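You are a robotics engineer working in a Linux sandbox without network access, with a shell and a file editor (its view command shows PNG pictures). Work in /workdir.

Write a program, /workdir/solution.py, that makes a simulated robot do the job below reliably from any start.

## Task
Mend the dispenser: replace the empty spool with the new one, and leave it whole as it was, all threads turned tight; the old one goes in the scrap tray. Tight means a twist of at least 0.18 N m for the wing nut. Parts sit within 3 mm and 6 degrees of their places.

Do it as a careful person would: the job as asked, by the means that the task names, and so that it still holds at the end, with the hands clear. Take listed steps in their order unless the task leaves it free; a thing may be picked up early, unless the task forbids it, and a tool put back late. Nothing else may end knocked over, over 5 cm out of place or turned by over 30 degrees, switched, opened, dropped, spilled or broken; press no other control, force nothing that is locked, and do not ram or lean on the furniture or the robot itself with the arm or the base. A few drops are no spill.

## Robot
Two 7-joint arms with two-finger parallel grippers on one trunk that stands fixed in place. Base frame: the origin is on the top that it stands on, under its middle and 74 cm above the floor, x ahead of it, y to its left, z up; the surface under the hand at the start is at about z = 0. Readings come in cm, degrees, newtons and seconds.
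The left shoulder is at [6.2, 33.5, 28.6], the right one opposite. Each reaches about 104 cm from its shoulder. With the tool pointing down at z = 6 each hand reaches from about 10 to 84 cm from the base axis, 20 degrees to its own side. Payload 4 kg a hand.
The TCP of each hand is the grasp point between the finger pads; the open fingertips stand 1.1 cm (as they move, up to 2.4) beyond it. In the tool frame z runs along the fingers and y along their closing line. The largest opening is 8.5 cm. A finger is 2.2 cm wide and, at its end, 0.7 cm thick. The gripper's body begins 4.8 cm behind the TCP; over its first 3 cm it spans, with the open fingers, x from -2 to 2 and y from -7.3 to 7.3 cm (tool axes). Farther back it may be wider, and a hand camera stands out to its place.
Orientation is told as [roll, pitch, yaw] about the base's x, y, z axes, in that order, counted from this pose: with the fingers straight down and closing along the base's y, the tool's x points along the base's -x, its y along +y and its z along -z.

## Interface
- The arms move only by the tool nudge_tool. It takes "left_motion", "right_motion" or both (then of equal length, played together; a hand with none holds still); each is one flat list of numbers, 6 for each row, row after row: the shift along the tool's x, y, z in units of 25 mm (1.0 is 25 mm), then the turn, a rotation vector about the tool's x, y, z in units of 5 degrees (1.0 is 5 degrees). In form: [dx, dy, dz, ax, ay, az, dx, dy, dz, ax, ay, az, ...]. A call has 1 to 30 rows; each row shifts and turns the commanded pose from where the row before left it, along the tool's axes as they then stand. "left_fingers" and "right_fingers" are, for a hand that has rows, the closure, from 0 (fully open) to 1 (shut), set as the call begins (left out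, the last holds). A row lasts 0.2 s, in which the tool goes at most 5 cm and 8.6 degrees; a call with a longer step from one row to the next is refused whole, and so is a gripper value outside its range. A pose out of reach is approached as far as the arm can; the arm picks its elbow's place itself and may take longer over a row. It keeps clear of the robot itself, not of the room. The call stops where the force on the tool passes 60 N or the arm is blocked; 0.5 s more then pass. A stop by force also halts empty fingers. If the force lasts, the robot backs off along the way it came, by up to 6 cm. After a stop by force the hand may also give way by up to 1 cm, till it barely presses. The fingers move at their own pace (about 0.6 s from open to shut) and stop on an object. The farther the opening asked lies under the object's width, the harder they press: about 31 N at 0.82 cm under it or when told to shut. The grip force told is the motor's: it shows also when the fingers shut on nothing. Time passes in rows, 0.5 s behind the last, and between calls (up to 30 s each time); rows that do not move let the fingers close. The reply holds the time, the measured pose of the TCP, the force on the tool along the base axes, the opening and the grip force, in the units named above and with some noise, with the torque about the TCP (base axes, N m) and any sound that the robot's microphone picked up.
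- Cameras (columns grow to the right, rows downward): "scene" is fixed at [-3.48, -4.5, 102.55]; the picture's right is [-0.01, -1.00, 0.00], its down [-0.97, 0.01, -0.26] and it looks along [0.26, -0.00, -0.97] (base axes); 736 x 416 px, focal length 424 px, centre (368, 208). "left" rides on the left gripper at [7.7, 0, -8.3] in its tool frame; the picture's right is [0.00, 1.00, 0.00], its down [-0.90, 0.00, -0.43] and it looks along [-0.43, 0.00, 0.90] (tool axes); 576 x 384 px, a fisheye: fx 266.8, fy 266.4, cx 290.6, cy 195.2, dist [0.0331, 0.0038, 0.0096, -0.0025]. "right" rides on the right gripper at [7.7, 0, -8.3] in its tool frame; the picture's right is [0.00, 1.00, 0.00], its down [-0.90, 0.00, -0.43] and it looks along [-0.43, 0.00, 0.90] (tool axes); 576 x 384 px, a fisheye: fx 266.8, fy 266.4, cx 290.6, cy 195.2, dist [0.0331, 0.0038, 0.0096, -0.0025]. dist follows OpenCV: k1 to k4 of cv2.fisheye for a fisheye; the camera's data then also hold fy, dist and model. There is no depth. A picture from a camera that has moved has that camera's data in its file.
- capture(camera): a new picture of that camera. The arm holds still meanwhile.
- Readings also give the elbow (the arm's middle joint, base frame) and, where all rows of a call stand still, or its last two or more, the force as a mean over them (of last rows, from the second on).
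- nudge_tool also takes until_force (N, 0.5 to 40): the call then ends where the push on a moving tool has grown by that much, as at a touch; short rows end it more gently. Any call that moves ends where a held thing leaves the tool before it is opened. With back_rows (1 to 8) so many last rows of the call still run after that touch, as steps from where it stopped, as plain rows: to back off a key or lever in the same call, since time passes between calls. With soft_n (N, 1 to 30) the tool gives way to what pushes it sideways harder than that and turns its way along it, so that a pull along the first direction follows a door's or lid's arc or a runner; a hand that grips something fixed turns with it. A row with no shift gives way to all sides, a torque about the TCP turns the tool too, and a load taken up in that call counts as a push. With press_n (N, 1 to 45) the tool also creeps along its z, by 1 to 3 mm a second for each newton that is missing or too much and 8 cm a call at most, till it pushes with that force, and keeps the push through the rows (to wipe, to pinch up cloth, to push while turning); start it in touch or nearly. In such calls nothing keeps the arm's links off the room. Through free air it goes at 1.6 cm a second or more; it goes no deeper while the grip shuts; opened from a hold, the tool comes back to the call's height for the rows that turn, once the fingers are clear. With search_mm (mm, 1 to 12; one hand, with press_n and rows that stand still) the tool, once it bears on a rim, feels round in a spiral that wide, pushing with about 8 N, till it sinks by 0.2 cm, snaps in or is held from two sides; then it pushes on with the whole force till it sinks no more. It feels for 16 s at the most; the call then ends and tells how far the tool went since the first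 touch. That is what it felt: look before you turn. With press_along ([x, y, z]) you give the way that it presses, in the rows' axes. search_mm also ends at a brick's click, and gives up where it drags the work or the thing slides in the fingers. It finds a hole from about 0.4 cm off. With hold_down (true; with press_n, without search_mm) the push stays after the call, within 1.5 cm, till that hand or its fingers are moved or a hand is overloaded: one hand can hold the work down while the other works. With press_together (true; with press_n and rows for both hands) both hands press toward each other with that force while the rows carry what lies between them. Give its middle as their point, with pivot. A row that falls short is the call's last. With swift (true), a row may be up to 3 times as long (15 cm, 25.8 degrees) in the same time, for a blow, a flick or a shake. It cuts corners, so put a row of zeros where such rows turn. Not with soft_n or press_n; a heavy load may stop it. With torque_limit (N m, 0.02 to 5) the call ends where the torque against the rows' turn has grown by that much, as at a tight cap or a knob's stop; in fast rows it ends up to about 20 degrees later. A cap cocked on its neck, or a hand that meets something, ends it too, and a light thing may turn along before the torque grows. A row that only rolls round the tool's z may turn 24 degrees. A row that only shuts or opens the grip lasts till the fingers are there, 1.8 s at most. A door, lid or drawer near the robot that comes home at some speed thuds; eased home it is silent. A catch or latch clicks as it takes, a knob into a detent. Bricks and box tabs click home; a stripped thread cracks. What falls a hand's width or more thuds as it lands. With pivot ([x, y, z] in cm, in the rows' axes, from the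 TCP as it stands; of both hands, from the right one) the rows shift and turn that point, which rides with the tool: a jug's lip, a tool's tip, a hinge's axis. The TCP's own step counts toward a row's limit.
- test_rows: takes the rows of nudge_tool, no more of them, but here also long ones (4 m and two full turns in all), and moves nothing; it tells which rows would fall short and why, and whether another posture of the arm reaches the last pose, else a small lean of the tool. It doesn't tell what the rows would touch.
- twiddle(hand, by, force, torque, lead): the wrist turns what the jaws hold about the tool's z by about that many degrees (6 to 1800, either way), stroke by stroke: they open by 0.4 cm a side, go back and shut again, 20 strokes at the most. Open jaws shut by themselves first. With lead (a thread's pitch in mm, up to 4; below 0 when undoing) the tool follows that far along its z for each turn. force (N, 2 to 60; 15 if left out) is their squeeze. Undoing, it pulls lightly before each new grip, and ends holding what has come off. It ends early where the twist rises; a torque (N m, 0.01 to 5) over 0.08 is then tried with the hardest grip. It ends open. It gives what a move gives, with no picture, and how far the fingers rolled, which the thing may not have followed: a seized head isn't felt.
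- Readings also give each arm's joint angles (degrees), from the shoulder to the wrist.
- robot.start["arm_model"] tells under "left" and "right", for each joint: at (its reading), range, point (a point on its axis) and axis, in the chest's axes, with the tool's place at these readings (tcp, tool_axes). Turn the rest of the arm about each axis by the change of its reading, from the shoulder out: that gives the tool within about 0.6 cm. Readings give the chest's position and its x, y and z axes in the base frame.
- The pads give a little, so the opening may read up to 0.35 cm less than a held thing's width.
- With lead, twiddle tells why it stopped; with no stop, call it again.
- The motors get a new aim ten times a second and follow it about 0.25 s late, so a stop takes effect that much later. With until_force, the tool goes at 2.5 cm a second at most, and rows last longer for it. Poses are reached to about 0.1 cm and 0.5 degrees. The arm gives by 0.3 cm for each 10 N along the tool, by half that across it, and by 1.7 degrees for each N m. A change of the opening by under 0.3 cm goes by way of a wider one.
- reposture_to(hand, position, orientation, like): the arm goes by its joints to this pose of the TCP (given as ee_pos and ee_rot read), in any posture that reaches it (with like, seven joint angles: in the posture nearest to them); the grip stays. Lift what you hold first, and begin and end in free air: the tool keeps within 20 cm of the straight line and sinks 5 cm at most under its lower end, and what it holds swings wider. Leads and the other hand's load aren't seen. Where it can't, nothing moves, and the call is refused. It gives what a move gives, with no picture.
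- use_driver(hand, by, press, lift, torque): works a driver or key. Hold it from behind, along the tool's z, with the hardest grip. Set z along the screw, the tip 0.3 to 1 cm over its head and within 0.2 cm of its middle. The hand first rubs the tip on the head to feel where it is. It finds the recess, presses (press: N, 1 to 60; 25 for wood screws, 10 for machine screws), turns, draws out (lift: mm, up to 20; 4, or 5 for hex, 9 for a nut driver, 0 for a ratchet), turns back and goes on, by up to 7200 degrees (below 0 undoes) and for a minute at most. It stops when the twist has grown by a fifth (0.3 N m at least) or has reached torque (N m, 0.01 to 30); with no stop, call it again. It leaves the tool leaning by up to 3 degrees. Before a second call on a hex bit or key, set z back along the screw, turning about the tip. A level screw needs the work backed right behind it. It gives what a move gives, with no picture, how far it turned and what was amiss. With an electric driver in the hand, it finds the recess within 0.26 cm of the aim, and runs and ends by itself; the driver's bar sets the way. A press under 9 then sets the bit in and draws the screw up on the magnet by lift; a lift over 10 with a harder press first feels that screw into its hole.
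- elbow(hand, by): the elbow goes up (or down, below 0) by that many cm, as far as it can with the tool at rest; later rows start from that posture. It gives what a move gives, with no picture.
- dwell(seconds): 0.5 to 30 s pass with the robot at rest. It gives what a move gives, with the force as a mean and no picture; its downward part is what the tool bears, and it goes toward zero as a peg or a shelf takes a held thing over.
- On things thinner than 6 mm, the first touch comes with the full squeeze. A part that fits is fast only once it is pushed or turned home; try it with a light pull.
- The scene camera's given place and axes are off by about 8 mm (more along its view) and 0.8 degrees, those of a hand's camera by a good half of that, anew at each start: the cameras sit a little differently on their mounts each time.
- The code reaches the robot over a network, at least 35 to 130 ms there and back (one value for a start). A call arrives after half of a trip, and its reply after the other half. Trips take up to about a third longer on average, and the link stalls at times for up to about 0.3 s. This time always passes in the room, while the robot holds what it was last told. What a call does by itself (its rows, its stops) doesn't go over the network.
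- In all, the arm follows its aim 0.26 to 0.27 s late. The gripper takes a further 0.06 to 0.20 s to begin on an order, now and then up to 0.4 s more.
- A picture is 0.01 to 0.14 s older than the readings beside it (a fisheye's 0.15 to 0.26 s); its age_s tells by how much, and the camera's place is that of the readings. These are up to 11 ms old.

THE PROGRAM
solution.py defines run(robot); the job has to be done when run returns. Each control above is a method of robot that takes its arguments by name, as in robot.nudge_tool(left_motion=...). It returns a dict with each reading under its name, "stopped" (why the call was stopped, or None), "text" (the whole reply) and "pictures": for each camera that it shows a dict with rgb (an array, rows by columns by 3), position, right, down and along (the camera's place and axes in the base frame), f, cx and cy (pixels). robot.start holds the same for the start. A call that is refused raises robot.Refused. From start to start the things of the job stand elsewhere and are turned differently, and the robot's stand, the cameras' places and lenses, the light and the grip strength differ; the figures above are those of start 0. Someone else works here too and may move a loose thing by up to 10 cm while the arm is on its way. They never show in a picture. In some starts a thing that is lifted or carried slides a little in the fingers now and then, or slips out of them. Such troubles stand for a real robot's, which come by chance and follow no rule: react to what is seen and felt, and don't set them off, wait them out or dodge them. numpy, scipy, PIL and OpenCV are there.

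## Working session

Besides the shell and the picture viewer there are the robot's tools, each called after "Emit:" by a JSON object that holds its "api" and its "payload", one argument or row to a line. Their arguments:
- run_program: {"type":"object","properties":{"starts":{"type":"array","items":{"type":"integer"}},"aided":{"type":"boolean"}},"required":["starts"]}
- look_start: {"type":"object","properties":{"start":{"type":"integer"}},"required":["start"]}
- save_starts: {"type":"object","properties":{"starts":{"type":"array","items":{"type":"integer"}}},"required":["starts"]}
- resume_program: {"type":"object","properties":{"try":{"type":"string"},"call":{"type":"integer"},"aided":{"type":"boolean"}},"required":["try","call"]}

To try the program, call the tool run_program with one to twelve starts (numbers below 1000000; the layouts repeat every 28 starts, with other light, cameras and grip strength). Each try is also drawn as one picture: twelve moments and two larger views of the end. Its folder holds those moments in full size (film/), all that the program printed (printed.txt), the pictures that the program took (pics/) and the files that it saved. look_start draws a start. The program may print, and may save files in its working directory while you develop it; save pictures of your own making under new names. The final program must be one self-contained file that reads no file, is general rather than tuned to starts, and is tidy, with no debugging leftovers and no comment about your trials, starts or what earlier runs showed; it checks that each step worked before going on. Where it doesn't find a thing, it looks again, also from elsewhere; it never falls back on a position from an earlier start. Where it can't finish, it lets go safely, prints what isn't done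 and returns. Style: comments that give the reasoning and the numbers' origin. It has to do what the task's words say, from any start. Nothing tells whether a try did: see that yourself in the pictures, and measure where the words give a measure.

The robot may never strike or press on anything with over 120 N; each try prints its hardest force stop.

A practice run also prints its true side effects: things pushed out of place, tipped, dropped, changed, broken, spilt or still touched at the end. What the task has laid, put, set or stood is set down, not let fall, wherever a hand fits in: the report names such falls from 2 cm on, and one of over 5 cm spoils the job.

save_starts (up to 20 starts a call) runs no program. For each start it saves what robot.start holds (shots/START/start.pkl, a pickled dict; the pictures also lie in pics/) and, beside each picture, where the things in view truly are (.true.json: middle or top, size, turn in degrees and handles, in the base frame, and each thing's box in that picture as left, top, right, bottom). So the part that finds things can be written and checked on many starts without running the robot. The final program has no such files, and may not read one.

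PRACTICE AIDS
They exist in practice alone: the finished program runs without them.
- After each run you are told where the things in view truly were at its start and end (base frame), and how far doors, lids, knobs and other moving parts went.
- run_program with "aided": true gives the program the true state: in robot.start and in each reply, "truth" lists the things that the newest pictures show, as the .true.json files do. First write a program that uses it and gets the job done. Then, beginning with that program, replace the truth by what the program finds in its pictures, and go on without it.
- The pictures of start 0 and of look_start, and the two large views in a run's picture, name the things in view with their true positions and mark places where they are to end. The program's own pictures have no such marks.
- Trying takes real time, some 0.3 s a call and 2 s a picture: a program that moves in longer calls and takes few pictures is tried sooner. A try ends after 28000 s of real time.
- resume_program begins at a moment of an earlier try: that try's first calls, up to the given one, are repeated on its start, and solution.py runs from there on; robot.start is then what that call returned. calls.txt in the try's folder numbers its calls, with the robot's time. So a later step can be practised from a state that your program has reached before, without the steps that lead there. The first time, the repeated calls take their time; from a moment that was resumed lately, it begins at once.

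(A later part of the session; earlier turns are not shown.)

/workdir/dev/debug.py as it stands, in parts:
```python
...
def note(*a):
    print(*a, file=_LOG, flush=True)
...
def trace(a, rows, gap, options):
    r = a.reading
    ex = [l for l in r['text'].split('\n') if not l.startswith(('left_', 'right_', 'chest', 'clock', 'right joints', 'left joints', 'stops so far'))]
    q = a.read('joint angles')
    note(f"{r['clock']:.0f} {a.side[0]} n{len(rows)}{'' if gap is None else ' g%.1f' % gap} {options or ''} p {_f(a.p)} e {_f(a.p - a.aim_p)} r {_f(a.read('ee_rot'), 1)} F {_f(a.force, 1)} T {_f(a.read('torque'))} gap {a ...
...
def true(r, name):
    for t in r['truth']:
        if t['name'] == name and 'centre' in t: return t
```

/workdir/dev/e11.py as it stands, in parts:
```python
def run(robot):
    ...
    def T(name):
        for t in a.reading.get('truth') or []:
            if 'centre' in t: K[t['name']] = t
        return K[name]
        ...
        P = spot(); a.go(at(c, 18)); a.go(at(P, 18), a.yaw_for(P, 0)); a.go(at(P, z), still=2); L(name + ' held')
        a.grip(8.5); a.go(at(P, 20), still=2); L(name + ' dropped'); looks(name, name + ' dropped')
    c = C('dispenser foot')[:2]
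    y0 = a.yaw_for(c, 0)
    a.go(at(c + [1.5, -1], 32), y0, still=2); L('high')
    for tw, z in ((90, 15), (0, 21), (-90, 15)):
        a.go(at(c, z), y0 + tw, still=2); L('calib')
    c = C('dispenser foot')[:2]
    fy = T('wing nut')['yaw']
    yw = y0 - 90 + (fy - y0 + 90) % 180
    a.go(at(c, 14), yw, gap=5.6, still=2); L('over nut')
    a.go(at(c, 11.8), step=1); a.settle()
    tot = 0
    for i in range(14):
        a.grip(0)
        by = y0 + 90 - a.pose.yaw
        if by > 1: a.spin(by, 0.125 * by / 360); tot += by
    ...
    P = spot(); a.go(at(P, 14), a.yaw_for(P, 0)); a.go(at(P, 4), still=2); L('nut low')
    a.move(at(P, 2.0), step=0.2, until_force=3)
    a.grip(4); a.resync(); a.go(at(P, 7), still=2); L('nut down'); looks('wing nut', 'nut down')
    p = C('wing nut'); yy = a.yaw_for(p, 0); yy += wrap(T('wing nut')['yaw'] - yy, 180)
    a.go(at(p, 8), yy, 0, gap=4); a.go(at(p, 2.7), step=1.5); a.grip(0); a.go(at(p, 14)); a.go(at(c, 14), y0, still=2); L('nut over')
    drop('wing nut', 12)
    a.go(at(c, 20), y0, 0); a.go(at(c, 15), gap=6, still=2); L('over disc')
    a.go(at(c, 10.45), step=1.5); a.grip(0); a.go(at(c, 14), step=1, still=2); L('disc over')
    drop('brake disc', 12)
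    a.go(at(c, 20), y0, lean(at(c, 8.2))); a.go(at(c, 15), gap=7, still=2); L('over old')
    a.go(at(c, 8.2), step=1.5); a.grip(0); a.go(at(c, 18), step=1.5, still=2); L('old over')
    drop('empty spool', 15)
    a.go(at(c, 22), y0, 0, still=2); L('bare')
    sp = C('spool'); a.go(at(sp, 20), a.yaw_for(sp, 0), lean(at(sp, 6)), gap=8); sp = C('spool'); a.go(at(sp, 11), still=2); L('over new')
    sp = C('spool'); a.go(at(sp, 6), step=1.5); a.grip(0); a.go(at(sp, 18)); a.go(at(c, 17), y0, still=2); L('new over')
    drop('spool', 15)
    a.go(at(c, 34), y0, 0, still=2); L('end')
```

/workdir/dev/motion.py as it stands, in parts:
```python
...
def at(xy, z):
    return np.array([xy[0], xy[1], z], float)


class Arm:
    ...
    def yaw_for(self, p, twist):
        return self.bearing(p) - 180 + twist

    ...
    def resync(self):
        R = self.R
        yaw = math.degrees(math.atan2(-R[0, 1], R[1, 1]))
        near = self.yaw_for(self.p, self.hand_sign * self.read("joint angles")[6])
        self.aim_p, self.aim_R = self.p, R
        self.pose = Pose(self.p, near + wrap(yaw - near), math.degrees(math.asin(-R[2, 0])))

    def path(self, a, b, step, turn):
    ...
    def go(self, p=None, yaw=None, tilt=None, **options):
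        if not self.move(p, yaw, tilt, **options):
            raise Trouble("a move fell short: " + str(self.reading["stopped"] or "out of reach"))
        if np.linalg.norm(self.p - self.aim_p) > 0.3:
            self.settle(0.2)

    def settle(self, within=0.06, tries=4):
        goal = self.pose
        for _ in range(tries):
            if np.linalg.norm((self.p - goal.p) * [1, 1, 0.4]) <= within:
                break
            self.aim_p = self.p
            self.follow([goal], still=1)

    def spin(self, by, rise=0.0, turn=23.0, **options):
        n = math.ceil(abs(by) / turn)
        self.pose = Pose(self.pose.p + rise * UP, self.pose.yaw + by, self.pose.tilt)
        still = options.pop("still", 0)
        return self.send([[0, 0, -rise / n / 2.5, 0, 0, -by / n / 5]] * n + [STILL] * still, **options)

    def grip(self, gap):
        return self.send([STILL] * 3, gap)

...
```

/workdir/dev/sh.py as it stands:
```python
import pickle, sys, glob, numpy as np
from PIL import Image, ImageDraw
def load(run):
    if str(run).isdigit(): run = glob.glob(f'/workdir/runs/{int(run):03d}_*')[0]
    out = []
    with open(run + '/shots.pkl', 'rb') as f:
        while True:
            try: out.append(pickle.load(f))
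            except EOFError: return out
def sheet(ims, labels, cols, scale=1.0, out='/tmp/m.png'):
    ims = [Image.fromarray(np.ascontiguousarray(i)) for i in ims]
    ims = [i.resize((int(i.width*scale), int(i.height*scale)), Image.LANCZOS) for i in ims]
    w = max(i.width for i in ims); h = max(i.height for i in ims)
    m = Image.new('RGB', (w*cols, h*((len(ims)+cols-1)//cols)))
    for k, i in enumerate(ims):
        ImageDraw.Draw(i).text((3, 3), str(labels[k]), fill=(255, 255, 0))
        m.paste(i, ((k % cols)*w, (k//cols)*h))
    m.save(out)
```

```bash
cd /workdir; for s in 29 33 34 38; do echo "== $s"; tail -9 runs/015_start$s/log.txt | cut -c1-290 | sed 's/ T .* gap/ gap/; s/q3,4,7[-0-9 ]*//'; done; echo; echo ==32; tail -2 runs/015_start32/log.txt | cut -c1-500; echo ==37; grep -o "^[0-9]* r n[0-9]*\|F([^)]*)" runs/015_start37/log.txt | grep -B1 "F(" | tr '\n' ' '
```

```text
== 29
146 r n4  p 21.59 -68.70 2.75 e -0.01 0.10 0.05 r 0.1 -0.2 113.8 F 0.1 0.0 -0.5 gap 3.96 0N 
148 r n3 g0.0  p 21.56 -68.73 2.76 e -0.04 0.07 0.06 r 0.1 -0.2 113.9 F -0.1 0.1 -0.2 gap 1.73 42N N(21.6 -68.7 1.1 y-66 t0)
149 r n4  p 21.60 -68.75 14.03 e 0.00 0.05 0.03 r 0.1 -0.2 113.9 F -0.5 -0.2 -0.5 gap 1.73 41N N(21.6 -68.7 12.4 y-66 t0)
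151 r n8  p 27.29 -52.78 14.04 e -0.01 -0.08 0.04 r 0.2 -0.2 137.1 F -0.1 -1.1 -0.1 gap 1.73 42N N(27.3 -52.8 12.4 y-43 t0)
## nut over
   pic 11 nut over 
152 r n2  p 27.39 -52.70 18.04 e 0.09 0.00 0.04 r 0.2 -0.1 137.1 F 0.8 0.1 0.3 gap 1.73 41N N(27.4 -52.7 16.5 y-43 t0)
155 r n8  p 31.35 -76.29 17.96 e -0.12 0.05 -0.04 r 0.1 -0.2 120.1 F -1.0 0.2 -0.2 gap 0.13 3N N(31.5 -76.8 1.2 y-62 t10) heard: thud
156 r n4  p 31.20 -76.22 14.79 e -0.27 0.12 2.79 r 0.2 -0.6 120.1 F -0.4 0.2 -3.2 gap 0.0 34N N(31.4 -76.6 1.1 y-61 t0) stopped in row 3 (right hand): the held thing left the tool; the commanded pose is now the measured one
== 33
## bare
   pic 31 bare 
221 r n6 g8.0  p 18.21 -75.79 19.95 e -0.09 -0.09 -0.05 r 0.0 -0.1 106.1 F 0.4 -0.2 0.4 gap 8.07 0N 
223 r n5  p 18.31 -75.62 10.95 e 0.01 0.08 -0.05 r 0.2 0.0 106.2 F 0.4 -0.5 -0.1 gap 8.07 0N 
## over new
   pic 32 over new 
224 r n4  p 18.38 -75.75 5.94 e 0.08 -0.05 -0.06 r 0.2 0.0 106.2 F 0.1 0.5 0.4 gap 8.07 0N 
226 r n3 g0.0  p 18.36 -75.71 6.02 e 0.06 -0.01 0.02 r 0.3 0.0 105.7 F -0.6 -0.1 -0.1 gap 5.5 44N S(18.4 -75.7 2.9 y115 t0)
228 r n4  p 18.42 -75.61 18.02 e 0.12 0.09 0.02 r 0.3 0.2 105.8 F 0.5 0.0 -0.1 gap 0.0 32N S(11.5 -76.2 2.7 y104 t90) stopped in row 4 (right hand): the held thing left the tool; the commanded pose is now the measured one
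== 34
140 r n8  p 21.94 -52.14 12.72 e 0.04 -0.04 0.26 r 0.0 -0.2 39.3 F -0.6 -0.1 -0.3 gap 5.62 0N 
141 r n3 g0.0  p 21.82 -52.12 12.67 e -0.08 -0.02 0.21 r 0.2 -0.1 39.7 F -2.1 0.3 0.4 gap 1.7 25N 
144 r n8  p 21.85 -52.14 12.84 e -0.05 -0.04 0.32 r 0.0 0.3 -140.1 F -0.9 1.2 -0.6 gap 1.7 26N N(21.8 -52.1 11.0 y-140 t0)
146 r n4  p 21.87 -52.15 13.07 e -0.03 -0.05 0.25 r 0.0 0.3 -140.3 F 0.0 0.7 -0.1 gap 1.7 26N N(21.9 -52.1 11.2 y-140 t0)
total 2080.7760524037317
147 r n4  p 21.86 -52.18 14.31 e -0.04 -0.08 0.31 r 0.0 0.3 -140.3 F 0.1 0.0 -0.6 gap 0.0 15N N(21.8 -52.1 10.9 y-140 t0)
## nut held
   pic 5 nut held 
148 r n16  p 21.86 -52.17 14.30 e 14.68 8.43 0.30 r 0.0 0.3 -140.3 F -0.3 0.5 -0.3 gap 0.0 16N stopped in row 1 (right hand): the held thing left the tool; the commanded pose is now the measured one
== 38
## nut down close
   pic 10 nut down close 
147 r n2  p 37.76 -61.22 20.06 e 0.06 0.18 0.06 r 0.3 0.1 -151.8 F 0.0 0.2 0.5 gap 8.49 0N 
149 r n9 g4.0  p 37.63 -61.43 8.13 e -0.07 -0.03 0.13 r 0.0 -0.1 138.2 F 0.4 0.4 1.7 gap 4.08 0N 
150 r n4  p 37.57 -61.46 2.65 e -0.13 -0.06 -0.05 r 0.0 -0.1 138.4 F 0.3 0.0 0.2 gap 4.08 0N 
152 r n3 g0.0  p 37.59 -61.47 2.73 e -0.11 -0.07 0.03 r 0.1 -0.1 138.4 F 0.0 0.0 1.4 gap 1.72 44N N(37.6 -61.5 1.1 y-42 t0)
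154 r n4  p 37.37 -61.51 13.95 e -0.33 -0.11 -0.05 r 0.0 -0.1 138.4 F 0.1 -0.4 -0.4 gap 1.72 43N N(37.4 -61.5 12.3 y-42 t0)
154 r n2  p 37.73 -61.43 13.89 e 0.03 -0.03 -0.11 r 0.0 -0.1 138.4 F -0.1 -0.4 0.6 gap 1.72 43N N(37.8 -61.4 12.3 y-42 t0)
157 r n8  p 34.85 -44.11 14.13 e 0.25 0.29 0.13 r 0.4 0.3 158.6 F 0.0 -0.3 0.1 gap 0.01 29N N(37.6 -54.5 1.1 y-35 t0) heard: thud stopped in row 8 (right hand): the held thing left the tool; the commanded pose is now the measured one

==32
   pic 27 empty spool dropped 
228 r n5 g8.5  p 16.69 25.48 20.30 e 2.09 -5.32 -5.70 r -0.3 0.1 -100.4 F -0.2 0.2 -0.5 T -0.02 -0.02 -0.03 gap 8.47 0N q3,4,7 -59 60 -25  right hand out of reach, approached as far as the arm can: row 1 (row 1: the arm would meet the other arm; short by 2.5 cm and 1.0 degrees)
==37
F(20.8 -6.0 4.9 y-155 t0) -- 47 r n8 F(20.8 -6.1 4.9 y-154 t0) -- 56 r n8 F(20.7 -5.9 4.9 y-152 t0) -- 65 r n8 F(20.8 -6.2 4.9 y-149 t0) -- 84 r n8 F(20.9 -6.2 4.9 y-149 t0) -- 102 r n8 F(20.8 -6.2 4.9 y-149 t0) -- 111 r n8 F(20.7 -5.9 4.9 y-146 t0) -- 120 r n8 F(20.7 -6.0 4.9 y-145 t0) -- 131 r n4 F(20.8 -6.0 4.9 y-145 t0) 132 r n1 F(20.7 -6.0 4.9 y-145 t0) 
```

```bash
cd /workdir && cat > /tmp/held.py <<'E'
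import sys; sys.path.insert(0,'dev')
from sh import *
N={'nut':'wing nut','wing':'wing nut','disc':'brake disc','brake':'brake disc','old':'empty spool','empty':'empty spool','new':'spool','spool':'spool'}
for run in sorted(glob.glob('runs/015_*')):
    o=[]
    for s in load(run):
        w=s['tag'].split()
        if w[-1] in('held','over','low') and w[0] in N:
            t=[t for t in s['truth'] if t['name']==N[w[0]]]
            if t:
                d=s['R'].T@(np.array(t[0]['centre'])-s['p'])
                o.append(f"{w[0][:3]} {d[0]:.1f},{d[1]:.1f},{d[2]:.1f} t{t[0]['tilt']}")
    print(run[-2:],' | '.join(o).replace('-0.0','0').replace('0.0','0'))
E
python3 /tmp/held.py
```

```text
28 nut 0,0,1.8 t0 | nut 0,0,1.7 t0 | nut 0,0,1.6 t0 | win 0,0,1.6 t0 | dis 0,-0.1,2.0 t0 | bra -0.1,0,2.0 t1 | old -0.1,0.1,3.6 t2 | emp 0,0,3.6 t2 | new 1.0,0,2.9 t0 | spo 1.0,0,2.9 t0
29 nut 0,0,1.8 t0 | nut 0.1,0,1.8 t0 | nut 0,0,1.6 t0
30 nut 0.1,0,1.8 t1 | nut 0.1,0,1.8 t1 | nut 0,0,1.5 t0 | win 0.1,0,1.5 t0 | dis 0,0,1.8 t0 | bra 0,0,1.9 t0 | old 0,0,3.4 t0 | emp 0,0,3.4 t0 | new 0.1,0,3.1 t0 | spo 0.1,0,3.1 t1
31 nut 0,0,1.8 t0 | nut 0,0,1.8 t0 | nut -0.1,0,1.6 t0 | win 0,0,1.6 t0 | dis -0.2,0,2.0 t0 | bra -0.1,0,2.0 t0 | old -0.1,0,3.3 t0 | emp -0.1,0,3.2 t0 | new -0.1,0,3.4 t0 | spo -0.1,0,3.3 t0
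32 nut 0,0,1.9 t1 | nut 0.1,0,1.8 t1 | nut 0,0,1.8 t0 | win 0,0,1.8 t0 | dis 0,0,2.1 t0 | bra -0.1,0,2.0 t0 | old -0.1,0,3.2 t0 | emp -0.1,0,3.2 t0
33 nut 0,0,1.7 t0 | nut 0.1,0,1.8 t1 | nut 0.2,0,1.6 t0 | win 0.2,0,1.6 t0 | dis 0.1,0,2.0 t0 | bra 0.1,0,2.1 t1 | old 0.1,0,3.4 t0 | emp 0,0,3.3 t0
34 nut 0,-0.1,3.4 t0
36 nut 0.1,0,1.8 t0 | nut 0,0,1.7 t0 | nut -0.1,0,1.6 t0 | win 0,0,1.6 t0 | dis 0,0,1.9 t0 | bra 0,0,2.0 t0 | old 0,0,3.3 t0 | emp 0,0,3.3 t0 | new 0,0,3.2 t0 | spo 0,0,3.3 t0
37 nut 0,0,1.7 t1 | nut 0,-0.1,1.7 t1 | nut -0.1,0,1.6 t0 | win -0.1,0,1.7 t0 | dis -0.2,0,2.1 t0 | bra -0.2,0,2.1 t0 | old 0,0,3.1 t0 | emp -0.1,0,3.1 t0 | new 0,0.1,3.1 t0 | spo 0,0,3.1 t0
38 nut 0,-0.1,1.8 t1 | nut 0,-0.1,2.1 t1
39 nut 0.1,0,1.7 t0 | nut 0,0,1.7 t0 | nut -0.1,0,1.6 t0 | win 0,0,1.6 t0 | dis -0.2,-0.1,1.9 t0 | bra -0.1,0,1.9 t0 | old 0,0,3.2 t0 | emp 0,0,3.2 t0 | new 0,0,3.1 t0 | spo 0,0,3.2 t0
40 nut 0,0,1.8 t0 | nut 0.1,0,1.8 t0 | nut -0.1,0,1.6 t0 | win -0.1,0,1.7 t0 | dis -0.1,0,2.0 t0 | bra 0,0,2.0 t0 | old -0.1,0,3.2 t0 | emp -0.1,0,3.2 t0 | new 0.4,0,3.2 t0 | spo 0.4,0,3.1 t0
```

```bash
cd /workdir && sed -n '/over nut/,/nut held/p' runs/015_start37/log.txt | cut -c1-200 | sed 's/ p [-0-9. ]* e/ e/' | head -34; echo;  sed -n '/over nut/,/nut held/p' runs/015_start40/log.txt | cut -c1-200 | sed 's/ p [-0-9. ]* e/ e/' | sed -n 4,16p
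```

```text
## over nut
   pic 4 over nut 
32 r n3  e 0.06 -0.13 0.31 r 0.0 -0.1 -155.0 F -0.8 -0.5 -0.7 T -0.02 0.00 -0.05 gap 5.6 0N q3,4,7 -40 126 -61 
33 r n2  e -0.05 0.08 -0.03 r 0.0 0.0 -155.0 F -0.7 0.2 -0.1 T 0.00 -0.04 0.01 gap 5.6 0N q3,4,7 -40 126 -62 
34 r n2  e 0.02 -0.01 -0.02 r -0.1 0.0 -155.0 F 0.0 0.6 -0.1 T -0.01 0.00 0.00 gap 5.6 0N q3,4,7 -40 126 -62 
35 r n3 g0.0  e 0.03 -0.03 -0.02 r 0.0 0.0 -155.1 F -0.2 -1.1 0.3 T 0.02 0.02 -0.02 gap 1.71 33N q3,4,7 -40 126 -62 
38 r n6  e 0.02 -0.03 -0.01 r -0.1 -0.1 -28.4 F 0.7 -4.7 2.7 T -0.02 -0.14 -0.02 gap 1.71 34N q3,4,7 -83 126 27 N(20.8 -6.0 10.2 y-29 t0)
40 r n3 g5.6  e 0.01 -0.03 -0.01 r -0.1 -0.1 -28.2 F 0.3 -0.2 -0.5 T -0.02 -0.01 0.01 gap 5.64 0N q3,4,7 -83 126 27 
42 r n8  e -0.02 0.02 -0.12 r -0.1 -0.2 151.2 F 0.2 -0.3 0.6 T 0.00 -0.02 0.02 gap 5.64 0N q3,4,7 49 129 -59 
44 r n3 g0.0  e -0.01 -0.00 -0.11 r 0.1 -0.1 151.2 F -0.2 -1.1 -0.1 T 0.01 0.02 -0.03 gap 1.73 33N q3,4,7 49 129 -59 
47 r n8  e 0.09 -0.10 -0.07 r -0.2 0.0 -28.3 F -3.0 -6.4 0.1 T -0.01 -0.02 0.00 gap 1.73 34N q3,4,7 -83 126 28 F(20.8 -6.1 4.9 y-154 t0) D(20.8 -6.1 8.5 y-154 t0) N(20.8 -6.1 10.3 
49 r n3 g5.6  e 0.10 -0.11 -0.07 r -0.2 0.0 -28.4 F -0.8 -0.6 -0.2 T -0.03 -0.03 0.00 gap 5.64 0N q3,4,7 -83 126 28 
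52 r n8  e 0.04 0.10 -0.02 r 0.0 -0.1 151.0 F -0.4 0.2 -0.8 T -0.01 -0.01 -0.01 gap 5.64 0N q3,4,7 49 128 -60 
53 r n3 g0.0  e -0.08 -0.02 -0.06 r 0.2 -0.2 151.2 F -1.5 -2.3 0.4 T -0.03 0.02 -0.03 gap 1.74 33N q3,4,7 48 128 -60 
56 r n8  e 0.02 0.01 0.00 r 0.1 -0.2 -28.6 F -2.6 -2.7 -1.7 T -0.01 -0.02 0.01 gap 1.74 34N q3,4,7 -83 126 27 F(20.7 -5.9 4.9 y-152 t0) D(20.7 -5.9 8.5 y-152 t0) N(20.7 -5.9 10.4 y
58 r n3 g5.6  e 0.02 0.01 -0.01 r 0.1 -0.2 -28.5 F -0.3 0.4 -0.3 T 0.02 -0.04 0.02 gap 5.64 0N q3,4,7 -83 126 28 
61 r n8  e 0.11 0.12 -0.07 r 0.1 -0.2 151.1 F 0.8 -0.2 0.7 T 0.01 0.03 0.00 gap 5.64 0N q3,4,7 49 128 -59 
62 r n3 g0.0  e 0.01 -0.00 -0.08 r 0.1 0.0 151.4 F -0.4 -2.4 2.2 T -0.09 0.05 0.01 gap 1.72 34N q3,4,7 49 128 -60 
65 r n8  e -0.05 -0.16 -0.02 r -0.4 0.2 -28.3 F -5.4 -5.2 -2.4 T 0.01 0.07 -0.04 gap 1.72 34N q3,4,7 -83 126 28 F(20.8 -6.2 4.9 y-149 t0) D(20.8 -6.2 8.5 y-149 t0) N(20.8 -6.2 10.4
67 r n3 g5.6  e -0.05 -0.17 -0.02 r -0.2 0.2 -28.1 F -0.9 0.0 -0.5 T 0.01 0.00 0.02 gap 5.63 0N q3,4,7 -83 126 28 N(20.8 -6.2 10.4 y152 t0)
70 r n8  e 0.06 0.11 0.09 r 0.0 -0.3 151.2 F -0.1 0.5 -0.3 T 0.02 -0.03 0.00 gap 5.63 0N q3,4,7 49 128 -60 
72 r n3 g0.0  e -0.09 -0.12 0.04 r 0.6 -0.3 151.2 F -2.4 -3.4 0.9 T -0.08 0.04 0.00 gap 1.7 34N q3,4,7 49 128 -60 N(20.8 -6.2 10.4 y151 t0)
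75 r n8  e 0.18 -0.27 0.04 r -0.1 -0.4 -28.8 F 2.5 -4.6 2.1 T -0.09 -0.10 -0.02 gap 1.7 34N q3,4,7 -83 126 28 D(20.9 -6.2 8.5 y-149 t0) N(20.9 -6.2 10.5 y-29 t0) E(20.9 -6.2 5.0 y-
77 r n3 g5.6  e 0.18 -0.28 0.03 r -0.1 -0.4 -28.8 F -0.3 -0.5 0.4 T 0.00 0.00 -0.01 gap 5.65 0N q3,4,7 -83 126 28 N(20.8 -6.2 10.5 y-29 t0)
79 r n8  e 0.02 -0.05 0.11 r -0.1 -0.3 151.2 F 0.0 0.2 -0.3 T -0.02 -0.02 0.00 gap 5.65 0N q3,4,7 49 128 -60 
81 r n3 g0.0  e -0.01 -0.13 0.11 r 0.3 -0.1 151.3 F -0.2 -1.5 0.6 T -0.03 -0.02 0.02 gap 1.71 34N q3,4,7 50 128 -60 N(20.9 -6.2 10.5 y-29 t0)
84 r n8  e 0.12 -0.19 0.11 r -0.4 -0.5 -28.7 F -0.4 -6.8 4.9 T -0.09 -0.04 0.03 gap 1.71 34N q3,4,7 -83 125 28 F(20.9 -6.2 4.9 y-149 t0) N(20.9 -6.2 10.5 y151 t0)
86 r n3 g5.6  e 0.11 -0.20 0.11 r -0.4 -0.5 -28.7 F 0.0 0.6 -0.3 T 0.01 -0.01 0.05 gap 5.65 0N q3,4,7 -83 125 28 
88 r n8  e 0.09 0.10 0.16 r 0.2 -0.1 151.2 F 0.0 0.1 -0.4 T 0.02 0.01 0.02 gap 5.65 0N q3,4,7 49 128 -60 
90 r n3 g0.0  e -0.04 -0.12 0.14 r 0.7 -0.2 151.2 F -2.8 -3.7 1.8 T -0.06 0.08 0.01 gap 1.73 34N q3,4,7 49 128 -61 
93 r n8  e 0.14 -0.23 0.12 r -0.3 -0.3 -28.7 F 0.1 -7.0 5.8 T -0.10 -0.08 -0.01 gap 1.73 34N q3,4,7 -83 125 28 N(20.9 -6.2 10.6 y-30 t0)
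95 r n3 g5.6  e 0.14 -0.24 0.12 r -0.2 -0.3 -28.7 F 0.3 1.0 -0.5 T -0.01 -0.01 0.00 gap 5.63 0N q3,4,7 -83 126 28 
98 r n8  e -0.00 0.02 0.10 r 0.3 0.1 151.2 F 0.4 -0.2 -0.2 T 0.01 0.03 -0.01 gap 5.63 0N q3,4,7 49 128 -61 
99 r n3 g0.0  e -0.06 -0.11 0.06 r 0.5 0.1 151.2 F -1.0 -3.0 1.3 T -0.10 0.02 0.00 gap 1.72 34N q3,4,7 49 128 -61 

35 r n3 g0.0  e 0.04 -0.01 0.02 r 0.3 0.0 -86.0 F 2.1 0.4 0.6 T 0.00 -0.08 0.01 gap 1.73 30N q3,4,7 -27 121 42 
36 r n2  e 0.05 -0.02 0.02 r 0.3 -0.1 -56.1 F 0.4 -0.5 0.2 T -0.01 0.00 0.01 gap 1.73 30N q3,4,7 -36 121 66 N(34.4 -14.0 10.2 y-56 t0)
37 r n3 g5.6  e 0.02 -0.02 0.01 r 0.3 -0.1 -56.2 F -0.4 -0.4 0.2 T -0.01 -0.01 0.00 gap 5.64 0N q3,4,7 -36 121 66 
40 r n8  e -0.01 0.08 0.03 r 0.0 0.1 123.6 F 1.4 0.0 1.5 T -0.01 0.01 0.00 gap 5.64 0N q3,4,7 79 123 -35 
42 r n3 g0.0  e 0.02 0.04 0.05 r 0.0 0.1 123.8 F 0.3 -0.1 -0.2 T -0.03 -0.08 -0.03 gap 1.71 31N q3,4,7 79 123 -35 
45 r n8  e 0.04 0.01 0.04 r 0.2 -0.2 -56.0 F -0.8 1.2 -0.9 T 0.06 -0.11 0.04 gap 1.71 31N q3,4,7 -55 120 51 N(34.4 -14.0 10.3 y123 t0)
46 r n3 g5.6  e -0.06 0.02 0.03 r 0.2 -0.2 -56.0 F -0.4 -0.3 -0.5 T 0.00 -0.02 -0.02 gap 5.62 0N q3,4,7 -55 121 51 
49 r n8  e 0.05 0.11 0.07 r -0.3 -0.1 124.1 F 0.5 0.3 0.1 T 0.01 -0.01 0.01 gap 5.62 0N q3,4,7 80 123 -34 
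51 r n3 g0.0  e 0.04 0.02 0.09 r -0.2 -0.1 124.1 F -0.7 0.4 0.2 T -0.02 -0.02 -0.02 gap 1.71 31N q3,4,7 79 123 -34 N(34.4 -14.0 10.3 y124 t0)
54 r n8  e 0.05 0.01 0.07 r 0.1 -0.2 -55.8 F -0.4 0.3 0.6 T 0.01 -0.07 0.02 gap 1.71 31N q3,4,7 -55 120 52 N(34.4 -14.0 10.3 y-56 t0)
55 r n3 g5.6  e 0.04 0.01 0.06 r 0.1 -0.2 -55.9 F -0.1 0.2 -0.4 T -0.01 -0.03 0.01 gap 5.65 0N q3,4,7 -55 120 52 
58 r n8  e 0.03 0.06 0.08 r 0.0 0.0 124.1 F -0.4 0.6 -0.1 T 0.02 -0.02 -0.03 gap 5.65 0N q3,4,7 80 123 -34 
60 r n3 g0.0  e 0.03 0.03 0.10 r -0.2 0.1 123.8 F -0.7 0.0 -0.2 T 0.01 -0.04 0.02 gap 1.75 31N q3,4,7 80 123 -34 
```

```bash
cd /workdir && grep -l twiddle runs/*/calls.txt; for r in 005_start0 007_start0 008_start0; do echo == $r; grep -n twiddle runs/$r/calls.txt | head -8 | cut -c1-200; done; cat dev/e5.py; cut -c1-260 runs/008_start0/printed.txt | head -40; grep -A1 "^R" runs/014_start3/log.txt | cut -c1-600 | tail -8
```

```text
runs/005_start0/calls.txt
runs/014_start3/calls.txt
== 005_start0
8:8 33.0 s twiddle
10:10 57.0 s twiddle
12:12 81.3 s twiddle
== 007_start0
== 008_start0
def run(robot):
    a = Arm(robot, 'right')
    c = np.array(truth(robot.start, 'dispenser foot')['centre'])
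    yaw = truth(robot.start, 'wing nut')['yaw']
    a.go([c[0], c[1], 30], down(0))
    a.go([c[0], c[1], 16], down(yaw), fingers=0.35); a.show()
    z = 11.8
    a.go([c[0], c[1], z], step=1); a.show()
    a.grip(0, 3); a.show('shut')
    for i in range(3):
        a.r = robot.dwell(seconds=2); print(a['torque'], a['force'])
    for k in range(30):
        a.go(a.cp, spin=-4, still=3); print(k, a['ee_rot'][2], a['torque'], a['force'], a['finger_gap'], truth(a.r, 'wing nut')['yaw'], truth(a.r, 'dispenser foot')['yaw'], truth(a.r, 'brake disc')['yaw'], extra(a.r))
    a.grip(5.6, 2); a.show()
    p = a.cp.copy()
    a.go(p + [0, 0, 3]); a.show('up'); a.go(p); a.show('down')
 t 4.9 p [26.6, -6.29, 16.04] e [-0.    0.01  0.04] rot [0.1, -0.2, -65.0] F [-0.1, -0.2, 0.2] T [0.03, -0.01, 0.0] gap 5.55 gf 0.0 q7 37.9 
 t 6.5 p [26.55, -6.26, 11.84] e [-0.05  0.04  0.04] rot [0.1, -0.2, -64.8] F [-0.3, 0.2, 0.7] T [0.01, -0.02, 0.03] gap 5.55 gf 0.1 q7 32.5 
shut t 8.2 p [26.55, -6.26, 11.84] e [-0.05  0.04  0.04] rot [0.2, -0.2, -64.8] F [-0.6, 0.3, -0.3] T [0.02, -0.03, 0.0] gap 1.74 gf 31.1 q7 32.4 
[0.0, -0.02, -0.02] [0.4, 1.0, 0.4]
[-0.01, -0.01, 0.0] [0.0, 0.9, 0.0]
[0.04, 0.01, 0.01] [-0.3, 0.4, 0.3]
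0 -68.6 [0.02, 0.07, 0.06] [0.1, -0.2, 0.7] 1.74 -68.0 -65.0 -65.0 []
1 -72.7 [-0.01, 0.06, 0.11] [0.4, -0.9, 0.3] 1.74 -71.0 -65.0 -65.0 []
2 -76.5 [0.04, 0.03, 0.13] [-2.3, -0.2, 0.7] 1.74 -74.0 -65.0 -65.0 []
3 -80.5 [0.0, 0.02, 0.15] [0.9, -0.3, 0.4] 1.77 -76.0 -65.0 -65.0 []
4 -84.7 [0.0, 0.06, 0.18] [-0.8, 0.1, 2.3] 1.77 -77.0 -65.0 -65.0 []
5 -88.6 [0.0, -0.06, 0.14] [-0.4, -1.4, 2.8] 1.77 -78.0 -65.0 -65.0 []
6 -92.5 [-0.01, 0.0, 0.12] [0.1, -0.2, 3.2] 1.8 -78.0 -65.0 -65.0 []
7 -96.7 [0.05, 0.07, 0.07] [-3.3, -1.2, 0.1] 1.8 -78.0 -65.0 -65.0 []
8 -101.1 [-0.08, 0.01, 0.11] [-0.9, -1.6, 4.1] 1.8 -78.0 -65.0 -65.0 []
9 -104.8 [0.0, -0.02, 0.0] [0.2, -0.7, 0.4] 1.75 -78.0 -65.0 -65.0 []
10 -108.4 [0.01, 0.0, 0.13] [0.2, 2.2, 3.1] 1.75 -78.0 -65.0 -65.0 []
11 -112.5 [-0.09, 0.0, 0.26] [-0.3, 0.4, 1.6] 1.75 -82.0 -65.0 -65.0 []
12 -116.4 [-0.15, -0.1, 0.3] [0.2, 0.1, 1.4] 1.75 -85.0 -65.0 -65.0 []
13 -120.4 [0.23, 0.01, 0.26] [0.1, -0.4, 0.3] 1.75 -89.0 -65.0 -65.0 []
14 -124.1 [-0.18, -0.09, 0.37] [-0.9, -0.2, 1.9] 1.81 -92.0 -65.0 -65.0 []
15 -128.2 [0.25, 0.1, 0.39] [-2.5, -0.4, -0.2] 1.81 -96.0 -66.0 -66.0 []
16 -132.3 [-0.35, -0.04, 0.41] [1.2, -1.3, 2.4] 1.81 -100.0 -68.0 -68.0 []
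17 -136.4 [0.09, 0.06, 0.36] [1.5, -0.2, -0.6] 1.81 -105.0 -70.0 -71.0 []
18 -140.7 [0.13, 0.04, 0.17] [-1.8, -0.3, -6.9] 1.76 -109.0 -74.0 -75.0 []
19 -144.6 [0.15, 0.0, 0.13] [1.2, -1.7, 0.4] 1.76 -113.0 -78.0 -78.0 []
20 -148.4 [0.03, -0.15, 0.39] [1.1, 1.1, -0.4] 1.81 -117.0 -82.0 -82.0 []
21 -152.4 [0.12, 0.01, 0.22] [-0.2, -1.0, 0.2] 1.81 -121.0 -85.0 -86.0 []
22 -156.4 [0.08, -0.01, 0.32] [1.0, 1.3, -0.8] 1.81 -124.0 -89.0 -89.0 []
23 -160.2 [-0.02, 0.08, 0.32] [-0.5, -1.8, -0.5] 1.81 -128.0 -92.0 -92.0 []
24 -164.1 [0.13, -0.13, 0.5] [0.0, -0.1, -0.5] 1.81 -132.0 -95.0 -95.0 []
25 -168.0 [0.0, 0.05, 0.45] [-1.9, 0.5, 0.2] 1.81 -136.0 -99.0 -99.0 []
26 -172.4 [-0.1, 0.14, 0.3] [-2.2, 0.0, -0.3] 1.81 -141.0 -103.0 -103.0 []
27 -176.3 [0.08, 0.03, 0.44] [0.8, 2.1, 0.5] 1.81 -144.0 -106.0 -106.0 []
28 179.8 [-0.26, 0.27, 0.43] [0.5, 0.1, -0.5] 1.81 -148.0 -110.0 -110.0 []
29 175.7 [-0.08, -0.01, 0.35] [0.4, -0.9, -0.3] 1.81 -152.0 -114.0 -114.0 []
 t 62.9 p [26.6, -6.28, 11.78] e [-0.    0.02 -0.02] rot [0.2, 0.0, 175.2] F [-0.4, -0.4, 0.3] T [-0.01, 0.06, 0.0] gap 5.6 gf 0.0 q7 -63.7 
up t 63.7 p [26.7, -6.13, 14.9] e [0.1  0.17 0.1 ] rot [0.0, 0.1, 175.2] F [0.8, 0.5, 0.7] T [-0.02, 0.01, -0.01] gap 5.6 gf 0.0 q7 -62.4 
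down t 64.6 p [26.64, -6.2, 11.84] e [0.04 0.1  0.04] rot [0.2, 0.0, 175.2] F [0.1, -0.3, -1.0] T [0.03, 0.0, -0.01] gap 5.6 gf 0.0 q7 -63.7 
R twiddle hand 0 nut 0.0 foot 0.0 [0.02, 0.03, 0.03] 4.34 31.2 [-2.3, 1.1, 3.2]  
R ['chest axes: [[1.0, 0.0, 0.0], [0.0, 1.0, 0.0], [0.0, 0.0, 1.0]]', 'fingers rolled: 10.0', 'strokes: 2', 'stopped: the twist at the wrist rose to the torque asked for'] the twist at the wrist rose to the torque asked for
35 r n0  p 22.91 -13.17 11.89 e 0.01 0.03 0.09 r 0.0 0.0 -159.2 F -0.4 0.4 0.7 T -0.04 0.00 0.01 gap 6.43 0N q3,4,7 -2 135 -29 N(22.9 -13.2 10.2 y-70 t0) fingers rolled: 10.0 strokes: 2 stopped: the twist at the wrist rose to the torque asked for
R twiddle hand -16 nut -17.0 foot 0.0 [0.01, 0.0, -0.01] 6.43 0.1 [0.5, -0.8, 0.0]  
39 r n3 g5.6  p 22.91 -13.17 11.89 e 0.01 0.03 0.09 r 0.0 0.0 -159.2 F -0.8 -0.6 0.1 T 0.01 -0.02 0.01 gap 5.63 0N q3,4,7 -2 135 -29 
R twiddle hand -16 nut -17.0 foot 0.0 [0.01] 5.63 0.0 [-0.8, -0.6, 0.1]  
```

```bash
cd /workdir && cat >> dev/debug.py <<'E'
import os as _os, re as _re
_m = _re.search(r'start(\d+)', _os.getcwd()); START = int(_m.group(1)) if _m else -1
E
cat > dev/e12.py <<'E'
def run(robot):
    note(_os.getcwd())
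    a = Arm(robot, 'right', robot.start); l = Arm(robot, 'left', robot.start)
    l.go(at(l.p, 38)); l.go(at((30, 40), 38))
    a.go(at(a.p, 38))
    t = true(robot.start, 'wing nut'); c = np.array(t['centre'])[:2]; fy = t['yaw']
    V = ['base', 'soft', 'slow', 'twtip', 'press', 'tw180', 'soft4', 'swift'][START // 28 % 8]
    note('variant', V)
    y0 = a.yaw_for(c, 0)
    yw = y0 - 90 + (fy + (90 if V == 'twtip' else 0) - y0 + 90) % 180
    a.go(at(c, 30), yw); a.go(at(c, 14), gap=5.6); a.go(at(c, 11.8), step=1); a.settle()
    def tw(**k):
        a.reading = robot.twiddle(hand='right', **k); trace(a, [], None, {}); a.resync()
    if V == 'twtip':
        for i in range(3): tw(by=-360, force=15, lead=-1.25)
        return
    z = 11.8
    for i in range(7):
        a.grip(0)
        by = y0 + 90 - a.pose.yaw; rise = 0.125 * by / 360; z += rise
        if V == 'base': a.spin(by, rise)
        if V == 'swift': a.spin(by, rise, turn=24, swift=True)
        if V == 'soft': a.spin(by, rise, soft_n=2)
        if V == 'soft4': a.spin(by, 0, soft_n=4)
        if V == 'slow': a.spin(by, rise, turn=10)
        if V == 'press': a.spin(by, 0, press_n=5)
        if V == 'tw180': tw(by=-by, force=25, lead=-1.25)
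        a.grip(5.6); a.resync()
        a.spin(y0 - 90 - a.pose.yaw)
        a.resync(); a.go(at(c, z), y0 - 90, 0)
E
cat dev/motion.py dev/debug.py dev/e12.py > solution.py
```

```text
(no output)
```

Emit:
{"api": "run_program", "payload": {
  "starts": [9,37,65,93,121,149,177],
  "aided": true
}}

```text
start 9: the program ran to its end; ended at 89 s after 44 calls; force stops 0; side effects: none; picture: runs/016_start9/film.png
truly, at the start (base frame, cm): dispenser foot middle [20.8, -6.0, 4.9], turned -155.0 degrees; spool middle [39.0, -11.5, 2.9], turned 1.0 degrees; brake disc middle [20.8, -6.0, 8.5], turned -155.0 degrees; wing nut middle [20.8, -6.0, 10.2], turned -155.0 degrees; empty spool middle [20.8, -6.0, 5.0], turned -155.0 degrees; scrap tray top [33.5, 12.0, 0.4], turned -90.0 degrees; leaflet middle [58.2, -20.6, 13.3], turned -84.0 degrees; scrap tray middle [33.5, 12.0, 1.3], turned -90.0 degrees; strap buckle middle [33.0, 29.5, 0.7], turned -30.0 degrees
truly, at the end (base frame, cm): dispenser foot middle [20.7, -6.1, 4.9], turned -145.0 degrees; spool middle [39.0, -11.5, 2.9], turned 1.0 degrees; brake disc middle [20.7, -6.1, 8.5], turned -145.0 degrees; wing nut middle [20.7, -6.1, 10.6], turned -27.0 degrees; empty spool middle [20.7, -6.1, 5.0], turned -145.0 degrees; scrap tray top [33.5, 12.0, 0.4], turned -90.0 degrees; scrap tray middle [33.5, 12.0, 1.3], turned -90.0 degrees; ball stopper middle [26.5, 36.0, 1.1], turned -90.0 degrees; two-hole stopper middle [39.5, 36.5, 0.7], turned -55.0 degrees; strap buckle middle [33.0, 29.5, 0.7], turned -30.0 degrees; sample case middle [30.5, 53.0, 1.1], turned -90.0 degrees; leaflet middle [58.2, -20.6, 13.3], turned -84.0 degrees; case lid middle [46.5, 53.0, 2.5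], turned -88.0 degrees

start 37: the program ran to its end; ended at 103 s after 44 calls; force stops 0; side effects: none; picture: runs/016_start37/film.png
truly, at the start (base frame, cm): dispenser foot middle [20.8, -6.0, 4.9], turned -155.0 degrees; spool middle [39.0, -11.5, 2.9], turned 1.0 degrees; brake disc middle [20.8, -6.0, 8.5], turned -155.0 degrees; wing nut middle [20.8, -6.0, 10.2], turned -155.0 degrees; empty spool middle [20.8, -6.0, 5.0], turned -155.0 degrees; scrap tray top [33.5, 12.0, 0.4], turned -90.0 degrees; leaflet middle [58.2, -20.6, 13.3], turned -84.0 degrees; scrap tray middle [33.5, 12.0, 1.3], turned -90.0 degrees; strap buckle middle [33.0, 29.5, 0.7], turned -30.0 degrees; two-hole stopper middle [39.5, 36.5, 0.7], turned -55.0 degrees; ball stopper middle [26.5, 36.0, 1.1], turned -90.0 degrees
truly, at the end (base frame, cm): dispenser foot middle [20.8, -6.0, 4.9], turned -155.0 degrees; spool middle [39.0, -11.5, 2.9], turned 1.0 degrees; brake disc middle [20.8, -6.0, 8.5], turned -155.0 degrees; wing nut middle [20.8, -6.0, 10.6], turned -29.0 degrees; empty spool middle [20.8, -6.0, 5.0], turned -155.0 degrees; scrap tray top [33.5, 12.0, 0.4], turned -90.0 degrees; scrap tray middle [33.5, 12.0, 1.3], turned -90.0 degrees; ball stopper middle [26.5, 36.0, 1.1], turned -90.0 degrees; two-hole stopper middle [39.5, 36.5, 0.7], turned -55.0 degrees; strap buckle middle [33.0, 29.5, 0.7], turned -30.0 degrees; sample case middle [30.5, 53.0, 1.1], turned -90.0 degrees; leaflet middle [58.2, -20.6, 13.3], turned -84.0 degrees; case lid middle [46.5, 53.0, 2.5], turned -88.0 degrees

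start 65: the program ran to its end; ended at 96 s after 41 calls; force stops 0; side effects: none; picture: runs/016_start65/film.png
truly, at the start (base frame, cm): dispenser foot middle [20.8, -6.0, 4.9], turned -155.0 degrees; spool middle [39.0, -11.5, 2.9], turned 1.0 degrees; brake disc middle [20.8, -6.0, 8.5], turned -155.0 degrees; wing nut middle [20.8, -6.0, 10.2], turned -155.0 degrees; empty spool middle [20.8, -6.0, 5.0], turned -155.0 degrees; scrap tray top [33.5, 12.0, 0.4], turned -90.0 degrees; leaflet middle [58.2, -20.6, 13.3], turned -84.0 degrees; scrap tray middle [33.5, 12.0, 1.3], turned -90.0 degrees; strap buckle middle [33.0, 29.5, 0.7], turned -30.0 degrees; two-hole stopper middle [39.5, 36.5, 0.7], turned -55.0 degrees
truly, at the end (base frame, cm): dispenser foot middle [20.8, -6.0, 4.9], turned -155.0 degrees; spool middle [39.0, -11.5, 2.9], turned 1.0 degrees; brake disc middle [20.8, -6.0, 8.5], turned -155.0 degrees; wing nut middle [20.8, -6.0, 10.6], turned -28.0 degrees; empty spool middle [20.8, -6.0, 5.0], turned -155.0 degrees; scrap tray top [33.5, 12.0, 0.4], turned -90.0 degrees; scrap tray middle [33.5, 12.0, 1.3], turned -90.0 degrees; ball stopper middle [26.5, 36.0, 1.1], turned -90.0 degrees; two-hole stopper middle [39.5, 36.5, 0.7], turned -55.0 degrees; strap buckle middle [33.0, 29.5, 0.7], turned -30.0 degrees; sample case middle [30.5, 53.0, 1.1], turned -90.0 degrees; leaflet middle [58.2, -20.6, 13.3], turned -84.0 degrees; case lid middle [46.5, 53.0, 2.5], turned -88.0 degrees

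start 93: the program ran to its end; ended at 116 s after 9 calls; force stops 0; side effects: none; picture: runs/016_start93/film.png
truly, at the start (base frame, cm): dispenser foot middle [20.8, -6.0, 4.9], turned -155.0 degrees; spool middle [39.0, -11.5, 2.9], turned 1.0 degrees; brake disc middle [20.8, -6.0, 8.5], turned -155.0 degrees; wing nut middle [20.8, -6.0, 10.2], turned -155.0 degrees; empty spool middle [20.8, -6.0, 5.0], turned -155.0 degrees; scrap tray top [33.5, 12.0, 0.4], turned -90.0 degrees; leaflet middle [58.2, -20.6, 13.3], turned -84.0 degrees; scrap tray middle [33.5, 12.0, 1.3], turned -90.0 degrees; strap buckle middle [33.0, 29.5, 0.7], turned -30.0 degrees
truly, at the end (base frame, cm): dispenser foot middle [20.8, -6.0, 4.9], turned -155.0 degrees; spool middle [39.0, -11.5, 2.9], turned 1.0 degrees; brake disc middle [20.8, -6.0, 8.5], turned -155.0 degrees; wing nut middle [20.8, -6.0, 10.6], turned -155.0 degrees; empty spool middle [20.8, -6.0, 5.0], turned -155.0 degrees; scrap tray top [33.5, 12.0, 0.4], turned -90.0 degrees; scrap tray middle [33.5, 12.0, 1.3], turned -90.0 degrees; ball stopper middle [26.5, 36.0, 1.1], turned -90.0 degrees; two-hole stopper middle [39.5, 36.5, 0.7], turned -55.0 degrees; strap buckle middle [33.0, 29.5, 0.7], turned -30.0 degrees; sample case middle [30.5, 53.0, 1.1], turned -90.0 degrees; leaflet middle [58.2, -20.6, 13.3], turned -84.0 degrees; case lid middle [46.5, 53.0, 2.5], turned -88.0 degrees

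start 121: the program ran to its end; ended at 103 s after 42 calls; force stops 0; side effects: none; picture: runs/016_start121/film.png
truly, at the start (base frame, cm): dispenser foot middle [20.8, -6.0, 4.9], turned -155.0 degrees; spool middle [39.0, -11.5, 2.9], turned 1.0 degrees; brake disc middle [20.8, -6.0, 8.5], turned -155.0 degrees; wing nut middle [20.8, -6.0, 10.2], turned -155.0 degrees; empty spool middle [20.8, -6.0, 5.0], turned -155.0 degrees; scrap tray top [33.5, 12.0, 0.4], turned -90.0 degrees; leaflet middle [58.2, -20.6, 13.3], turned -84.0 degrees; scrap tray middle [33.5, 12.0, 1.3], turned -90.0 degrees; strap buckle middle [33.0, 29.5, 0.7], turned -30.0 degrees
truly, at the end (base frame, cm): dispenser foot middle [20.8, -6.0, 4.9], turned -155.0 degrees; spool middle [39.0, -11.5, 2.9], turned 1.0 degrees; brake disc middle [20.8, -6.0, 8.5], turned -155.0 degrees; wing nut middle [20.8, -6.0, 10.6], turned -29.0 degrees; empty spool middle [20.8, -6.0, 5.0], turned -155.0 degrees; scrap tray top [33.5, 12.0, 0.4], turned -90.0 degrees; scrap tray middle [33.5, 12.0, 1.3], turned -90.0 degrees; ball stopper middle [26.5, 36.0, 1.1], turned -90.0 degrees; two-hole stopper middle [39.5, 36.5, 0.7], turned -55.0 degrees; strap buckle middle [33.0, 29.5, 0.7], turned -30.0 degrees; sample case middle [30.5, 53.0, 1.1], turned -90.0 degrees; leaflet middle [58.2, -20.6, 13.3], turned -84.0 degrees; case lid middle [46.5, 53.0, 2.5], turned -88.0 degrees

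start 149: the program ran to its end; ended at 159 s after 43 calls; force stops 0; side effects: none; picture: runs/016_start149/film.png
truly, at the start (base frame, cm): dispenser foot middle [20.8, -6.0, 4.9], turned -155.0 degrees; spool middle [39.0, -11.5, 2.9], turned 1.0 degrees; brake disc middle [20.8, -6.0, 8.5], turned -155.0 degrees; wing nut middle [20.8, -6.0, 10.2], turned -155.0 degrees; empty spool middle [20.8, -6.0, 5.0], turned -155.0 degrees; scrap tray top [33.5, 12.0, 0.4], turned -90.0 degrees; leaflet middle [58.2, -20.6, 13.3], turned -84.0 degrees; scrap tray middle [33.5, 12.0, 1.3], turned -90.0 degrees; strap buckle middle [33.0, 29.5, 0.7], turned -30.0 degrees; two-hole stopper middle [39.5, 36.5, 0.7], turned -55.0 degrees; ball stopper middle [26.5, 36.0, 1.1], turned -90.0 degrees
truly, at the end (base frame, cm): dispenser foot middle [20.8, -6.0, 4.9], turned -155.0 degrees; spool middle [39.0, -11.5, 2.9], turned 1.0 degrees; brake disc middle [20.8, -6.0, 8.5], turned -155.0 degrees; wing nut middle [20.8, -6.0, 10.6], turned -30.0 degrees; empty spool middle [20.8, -6.0, 5.0], turned -155.0 degrees; scrap tray top [33.5, 12.0, 0.4], turned -90.0 degrees; scrap tray middle [33.5, 12.0, 1.3], turned -90.0 degrees; ball stopper middle [26.5, 36.0, 1.1], turned -90.0 degrees; two-hole stopper middle [39.5, 36.5, 0.7], turned -55.0 degrees; strap buckle middle [33.0, 29.5, 0.7], turned -30.0 degrees; sample case middle [30.5, 53.0, 1.1], turned -90.0 degrees; leaflet middle [58.2, -20.6, 13.3], turned -84.0 degrees; case lid middle [46.5, 53.0, 2.5], turned -88.0 degrees

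start 177: the program ran to its end; ended at 101 s after 43 calls; force stops 0; side effects: none; picture: runs/016_start177/film.png
truly, at the start (base frame, cm): dispenser foot middle [20.8, -6.0, 4.9], turned -155.0 degrees; spool middle [39.0, -11.5, 2.9], turned 1.0 degrees; brake disc middle [20.8, -6.0, 8.5], turned -155.0 degrees; wing nut middle [20.8, -6.0, 10.2], turned -155.0 degrees; empty spool middle [20.8, -6.0, 5.0], turned -155.0 degrees; scrap tray top [33.5, 12.0, 0.4], turned -90.0 degrees; leaflet middle [58.2, -20.6, 13.3], turned -84.0 degrees; scrap tray middle [33.5, 12.0, 1.3], turned -90.0 degrees; strap buckle middle [33.0, 29.5, 0.7], turned -30.0 degrees
truly, at the end (base frame, cm): dispenser foot middle [20.8, -6.0, 4.9], turned -155.0 degrees; spool middle [39.0, -11.5, 2.9], turned 1.0 degrees; brake disc middle [20.8, -6.0, 8.5], turned -155.0 degrees; wing nut middle [20.8, -6.0, 10.6], turned -29.0 degrees; empty spool middle [20.8, -6.0, 5.0], turned -155.0 degrees; scrap tray top [33.5, 12.0, 0.4], turned -90.0 degrees; scrap tray middle [33.5, 12.0, 1.3], turned -90.0 degrees; ball stopper middle [26.5, 36.0, 1.1], turned -90.0 degrees; two-hole stopper middle [39.5, 36.5, 0.7], turned -55.0 degrees; strap buckle middle [33.0, 29.5, 0.7], turned -30.0 degrees; sample case middle [30.5, 53.0, 1.1], turned -90.0 degrees; leaflet middle [58.2, -20.6, 13.3], turned -84.0 degrees; case lid middle [46.5, 53.0, 2.5], turned -88.0 degrees
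```

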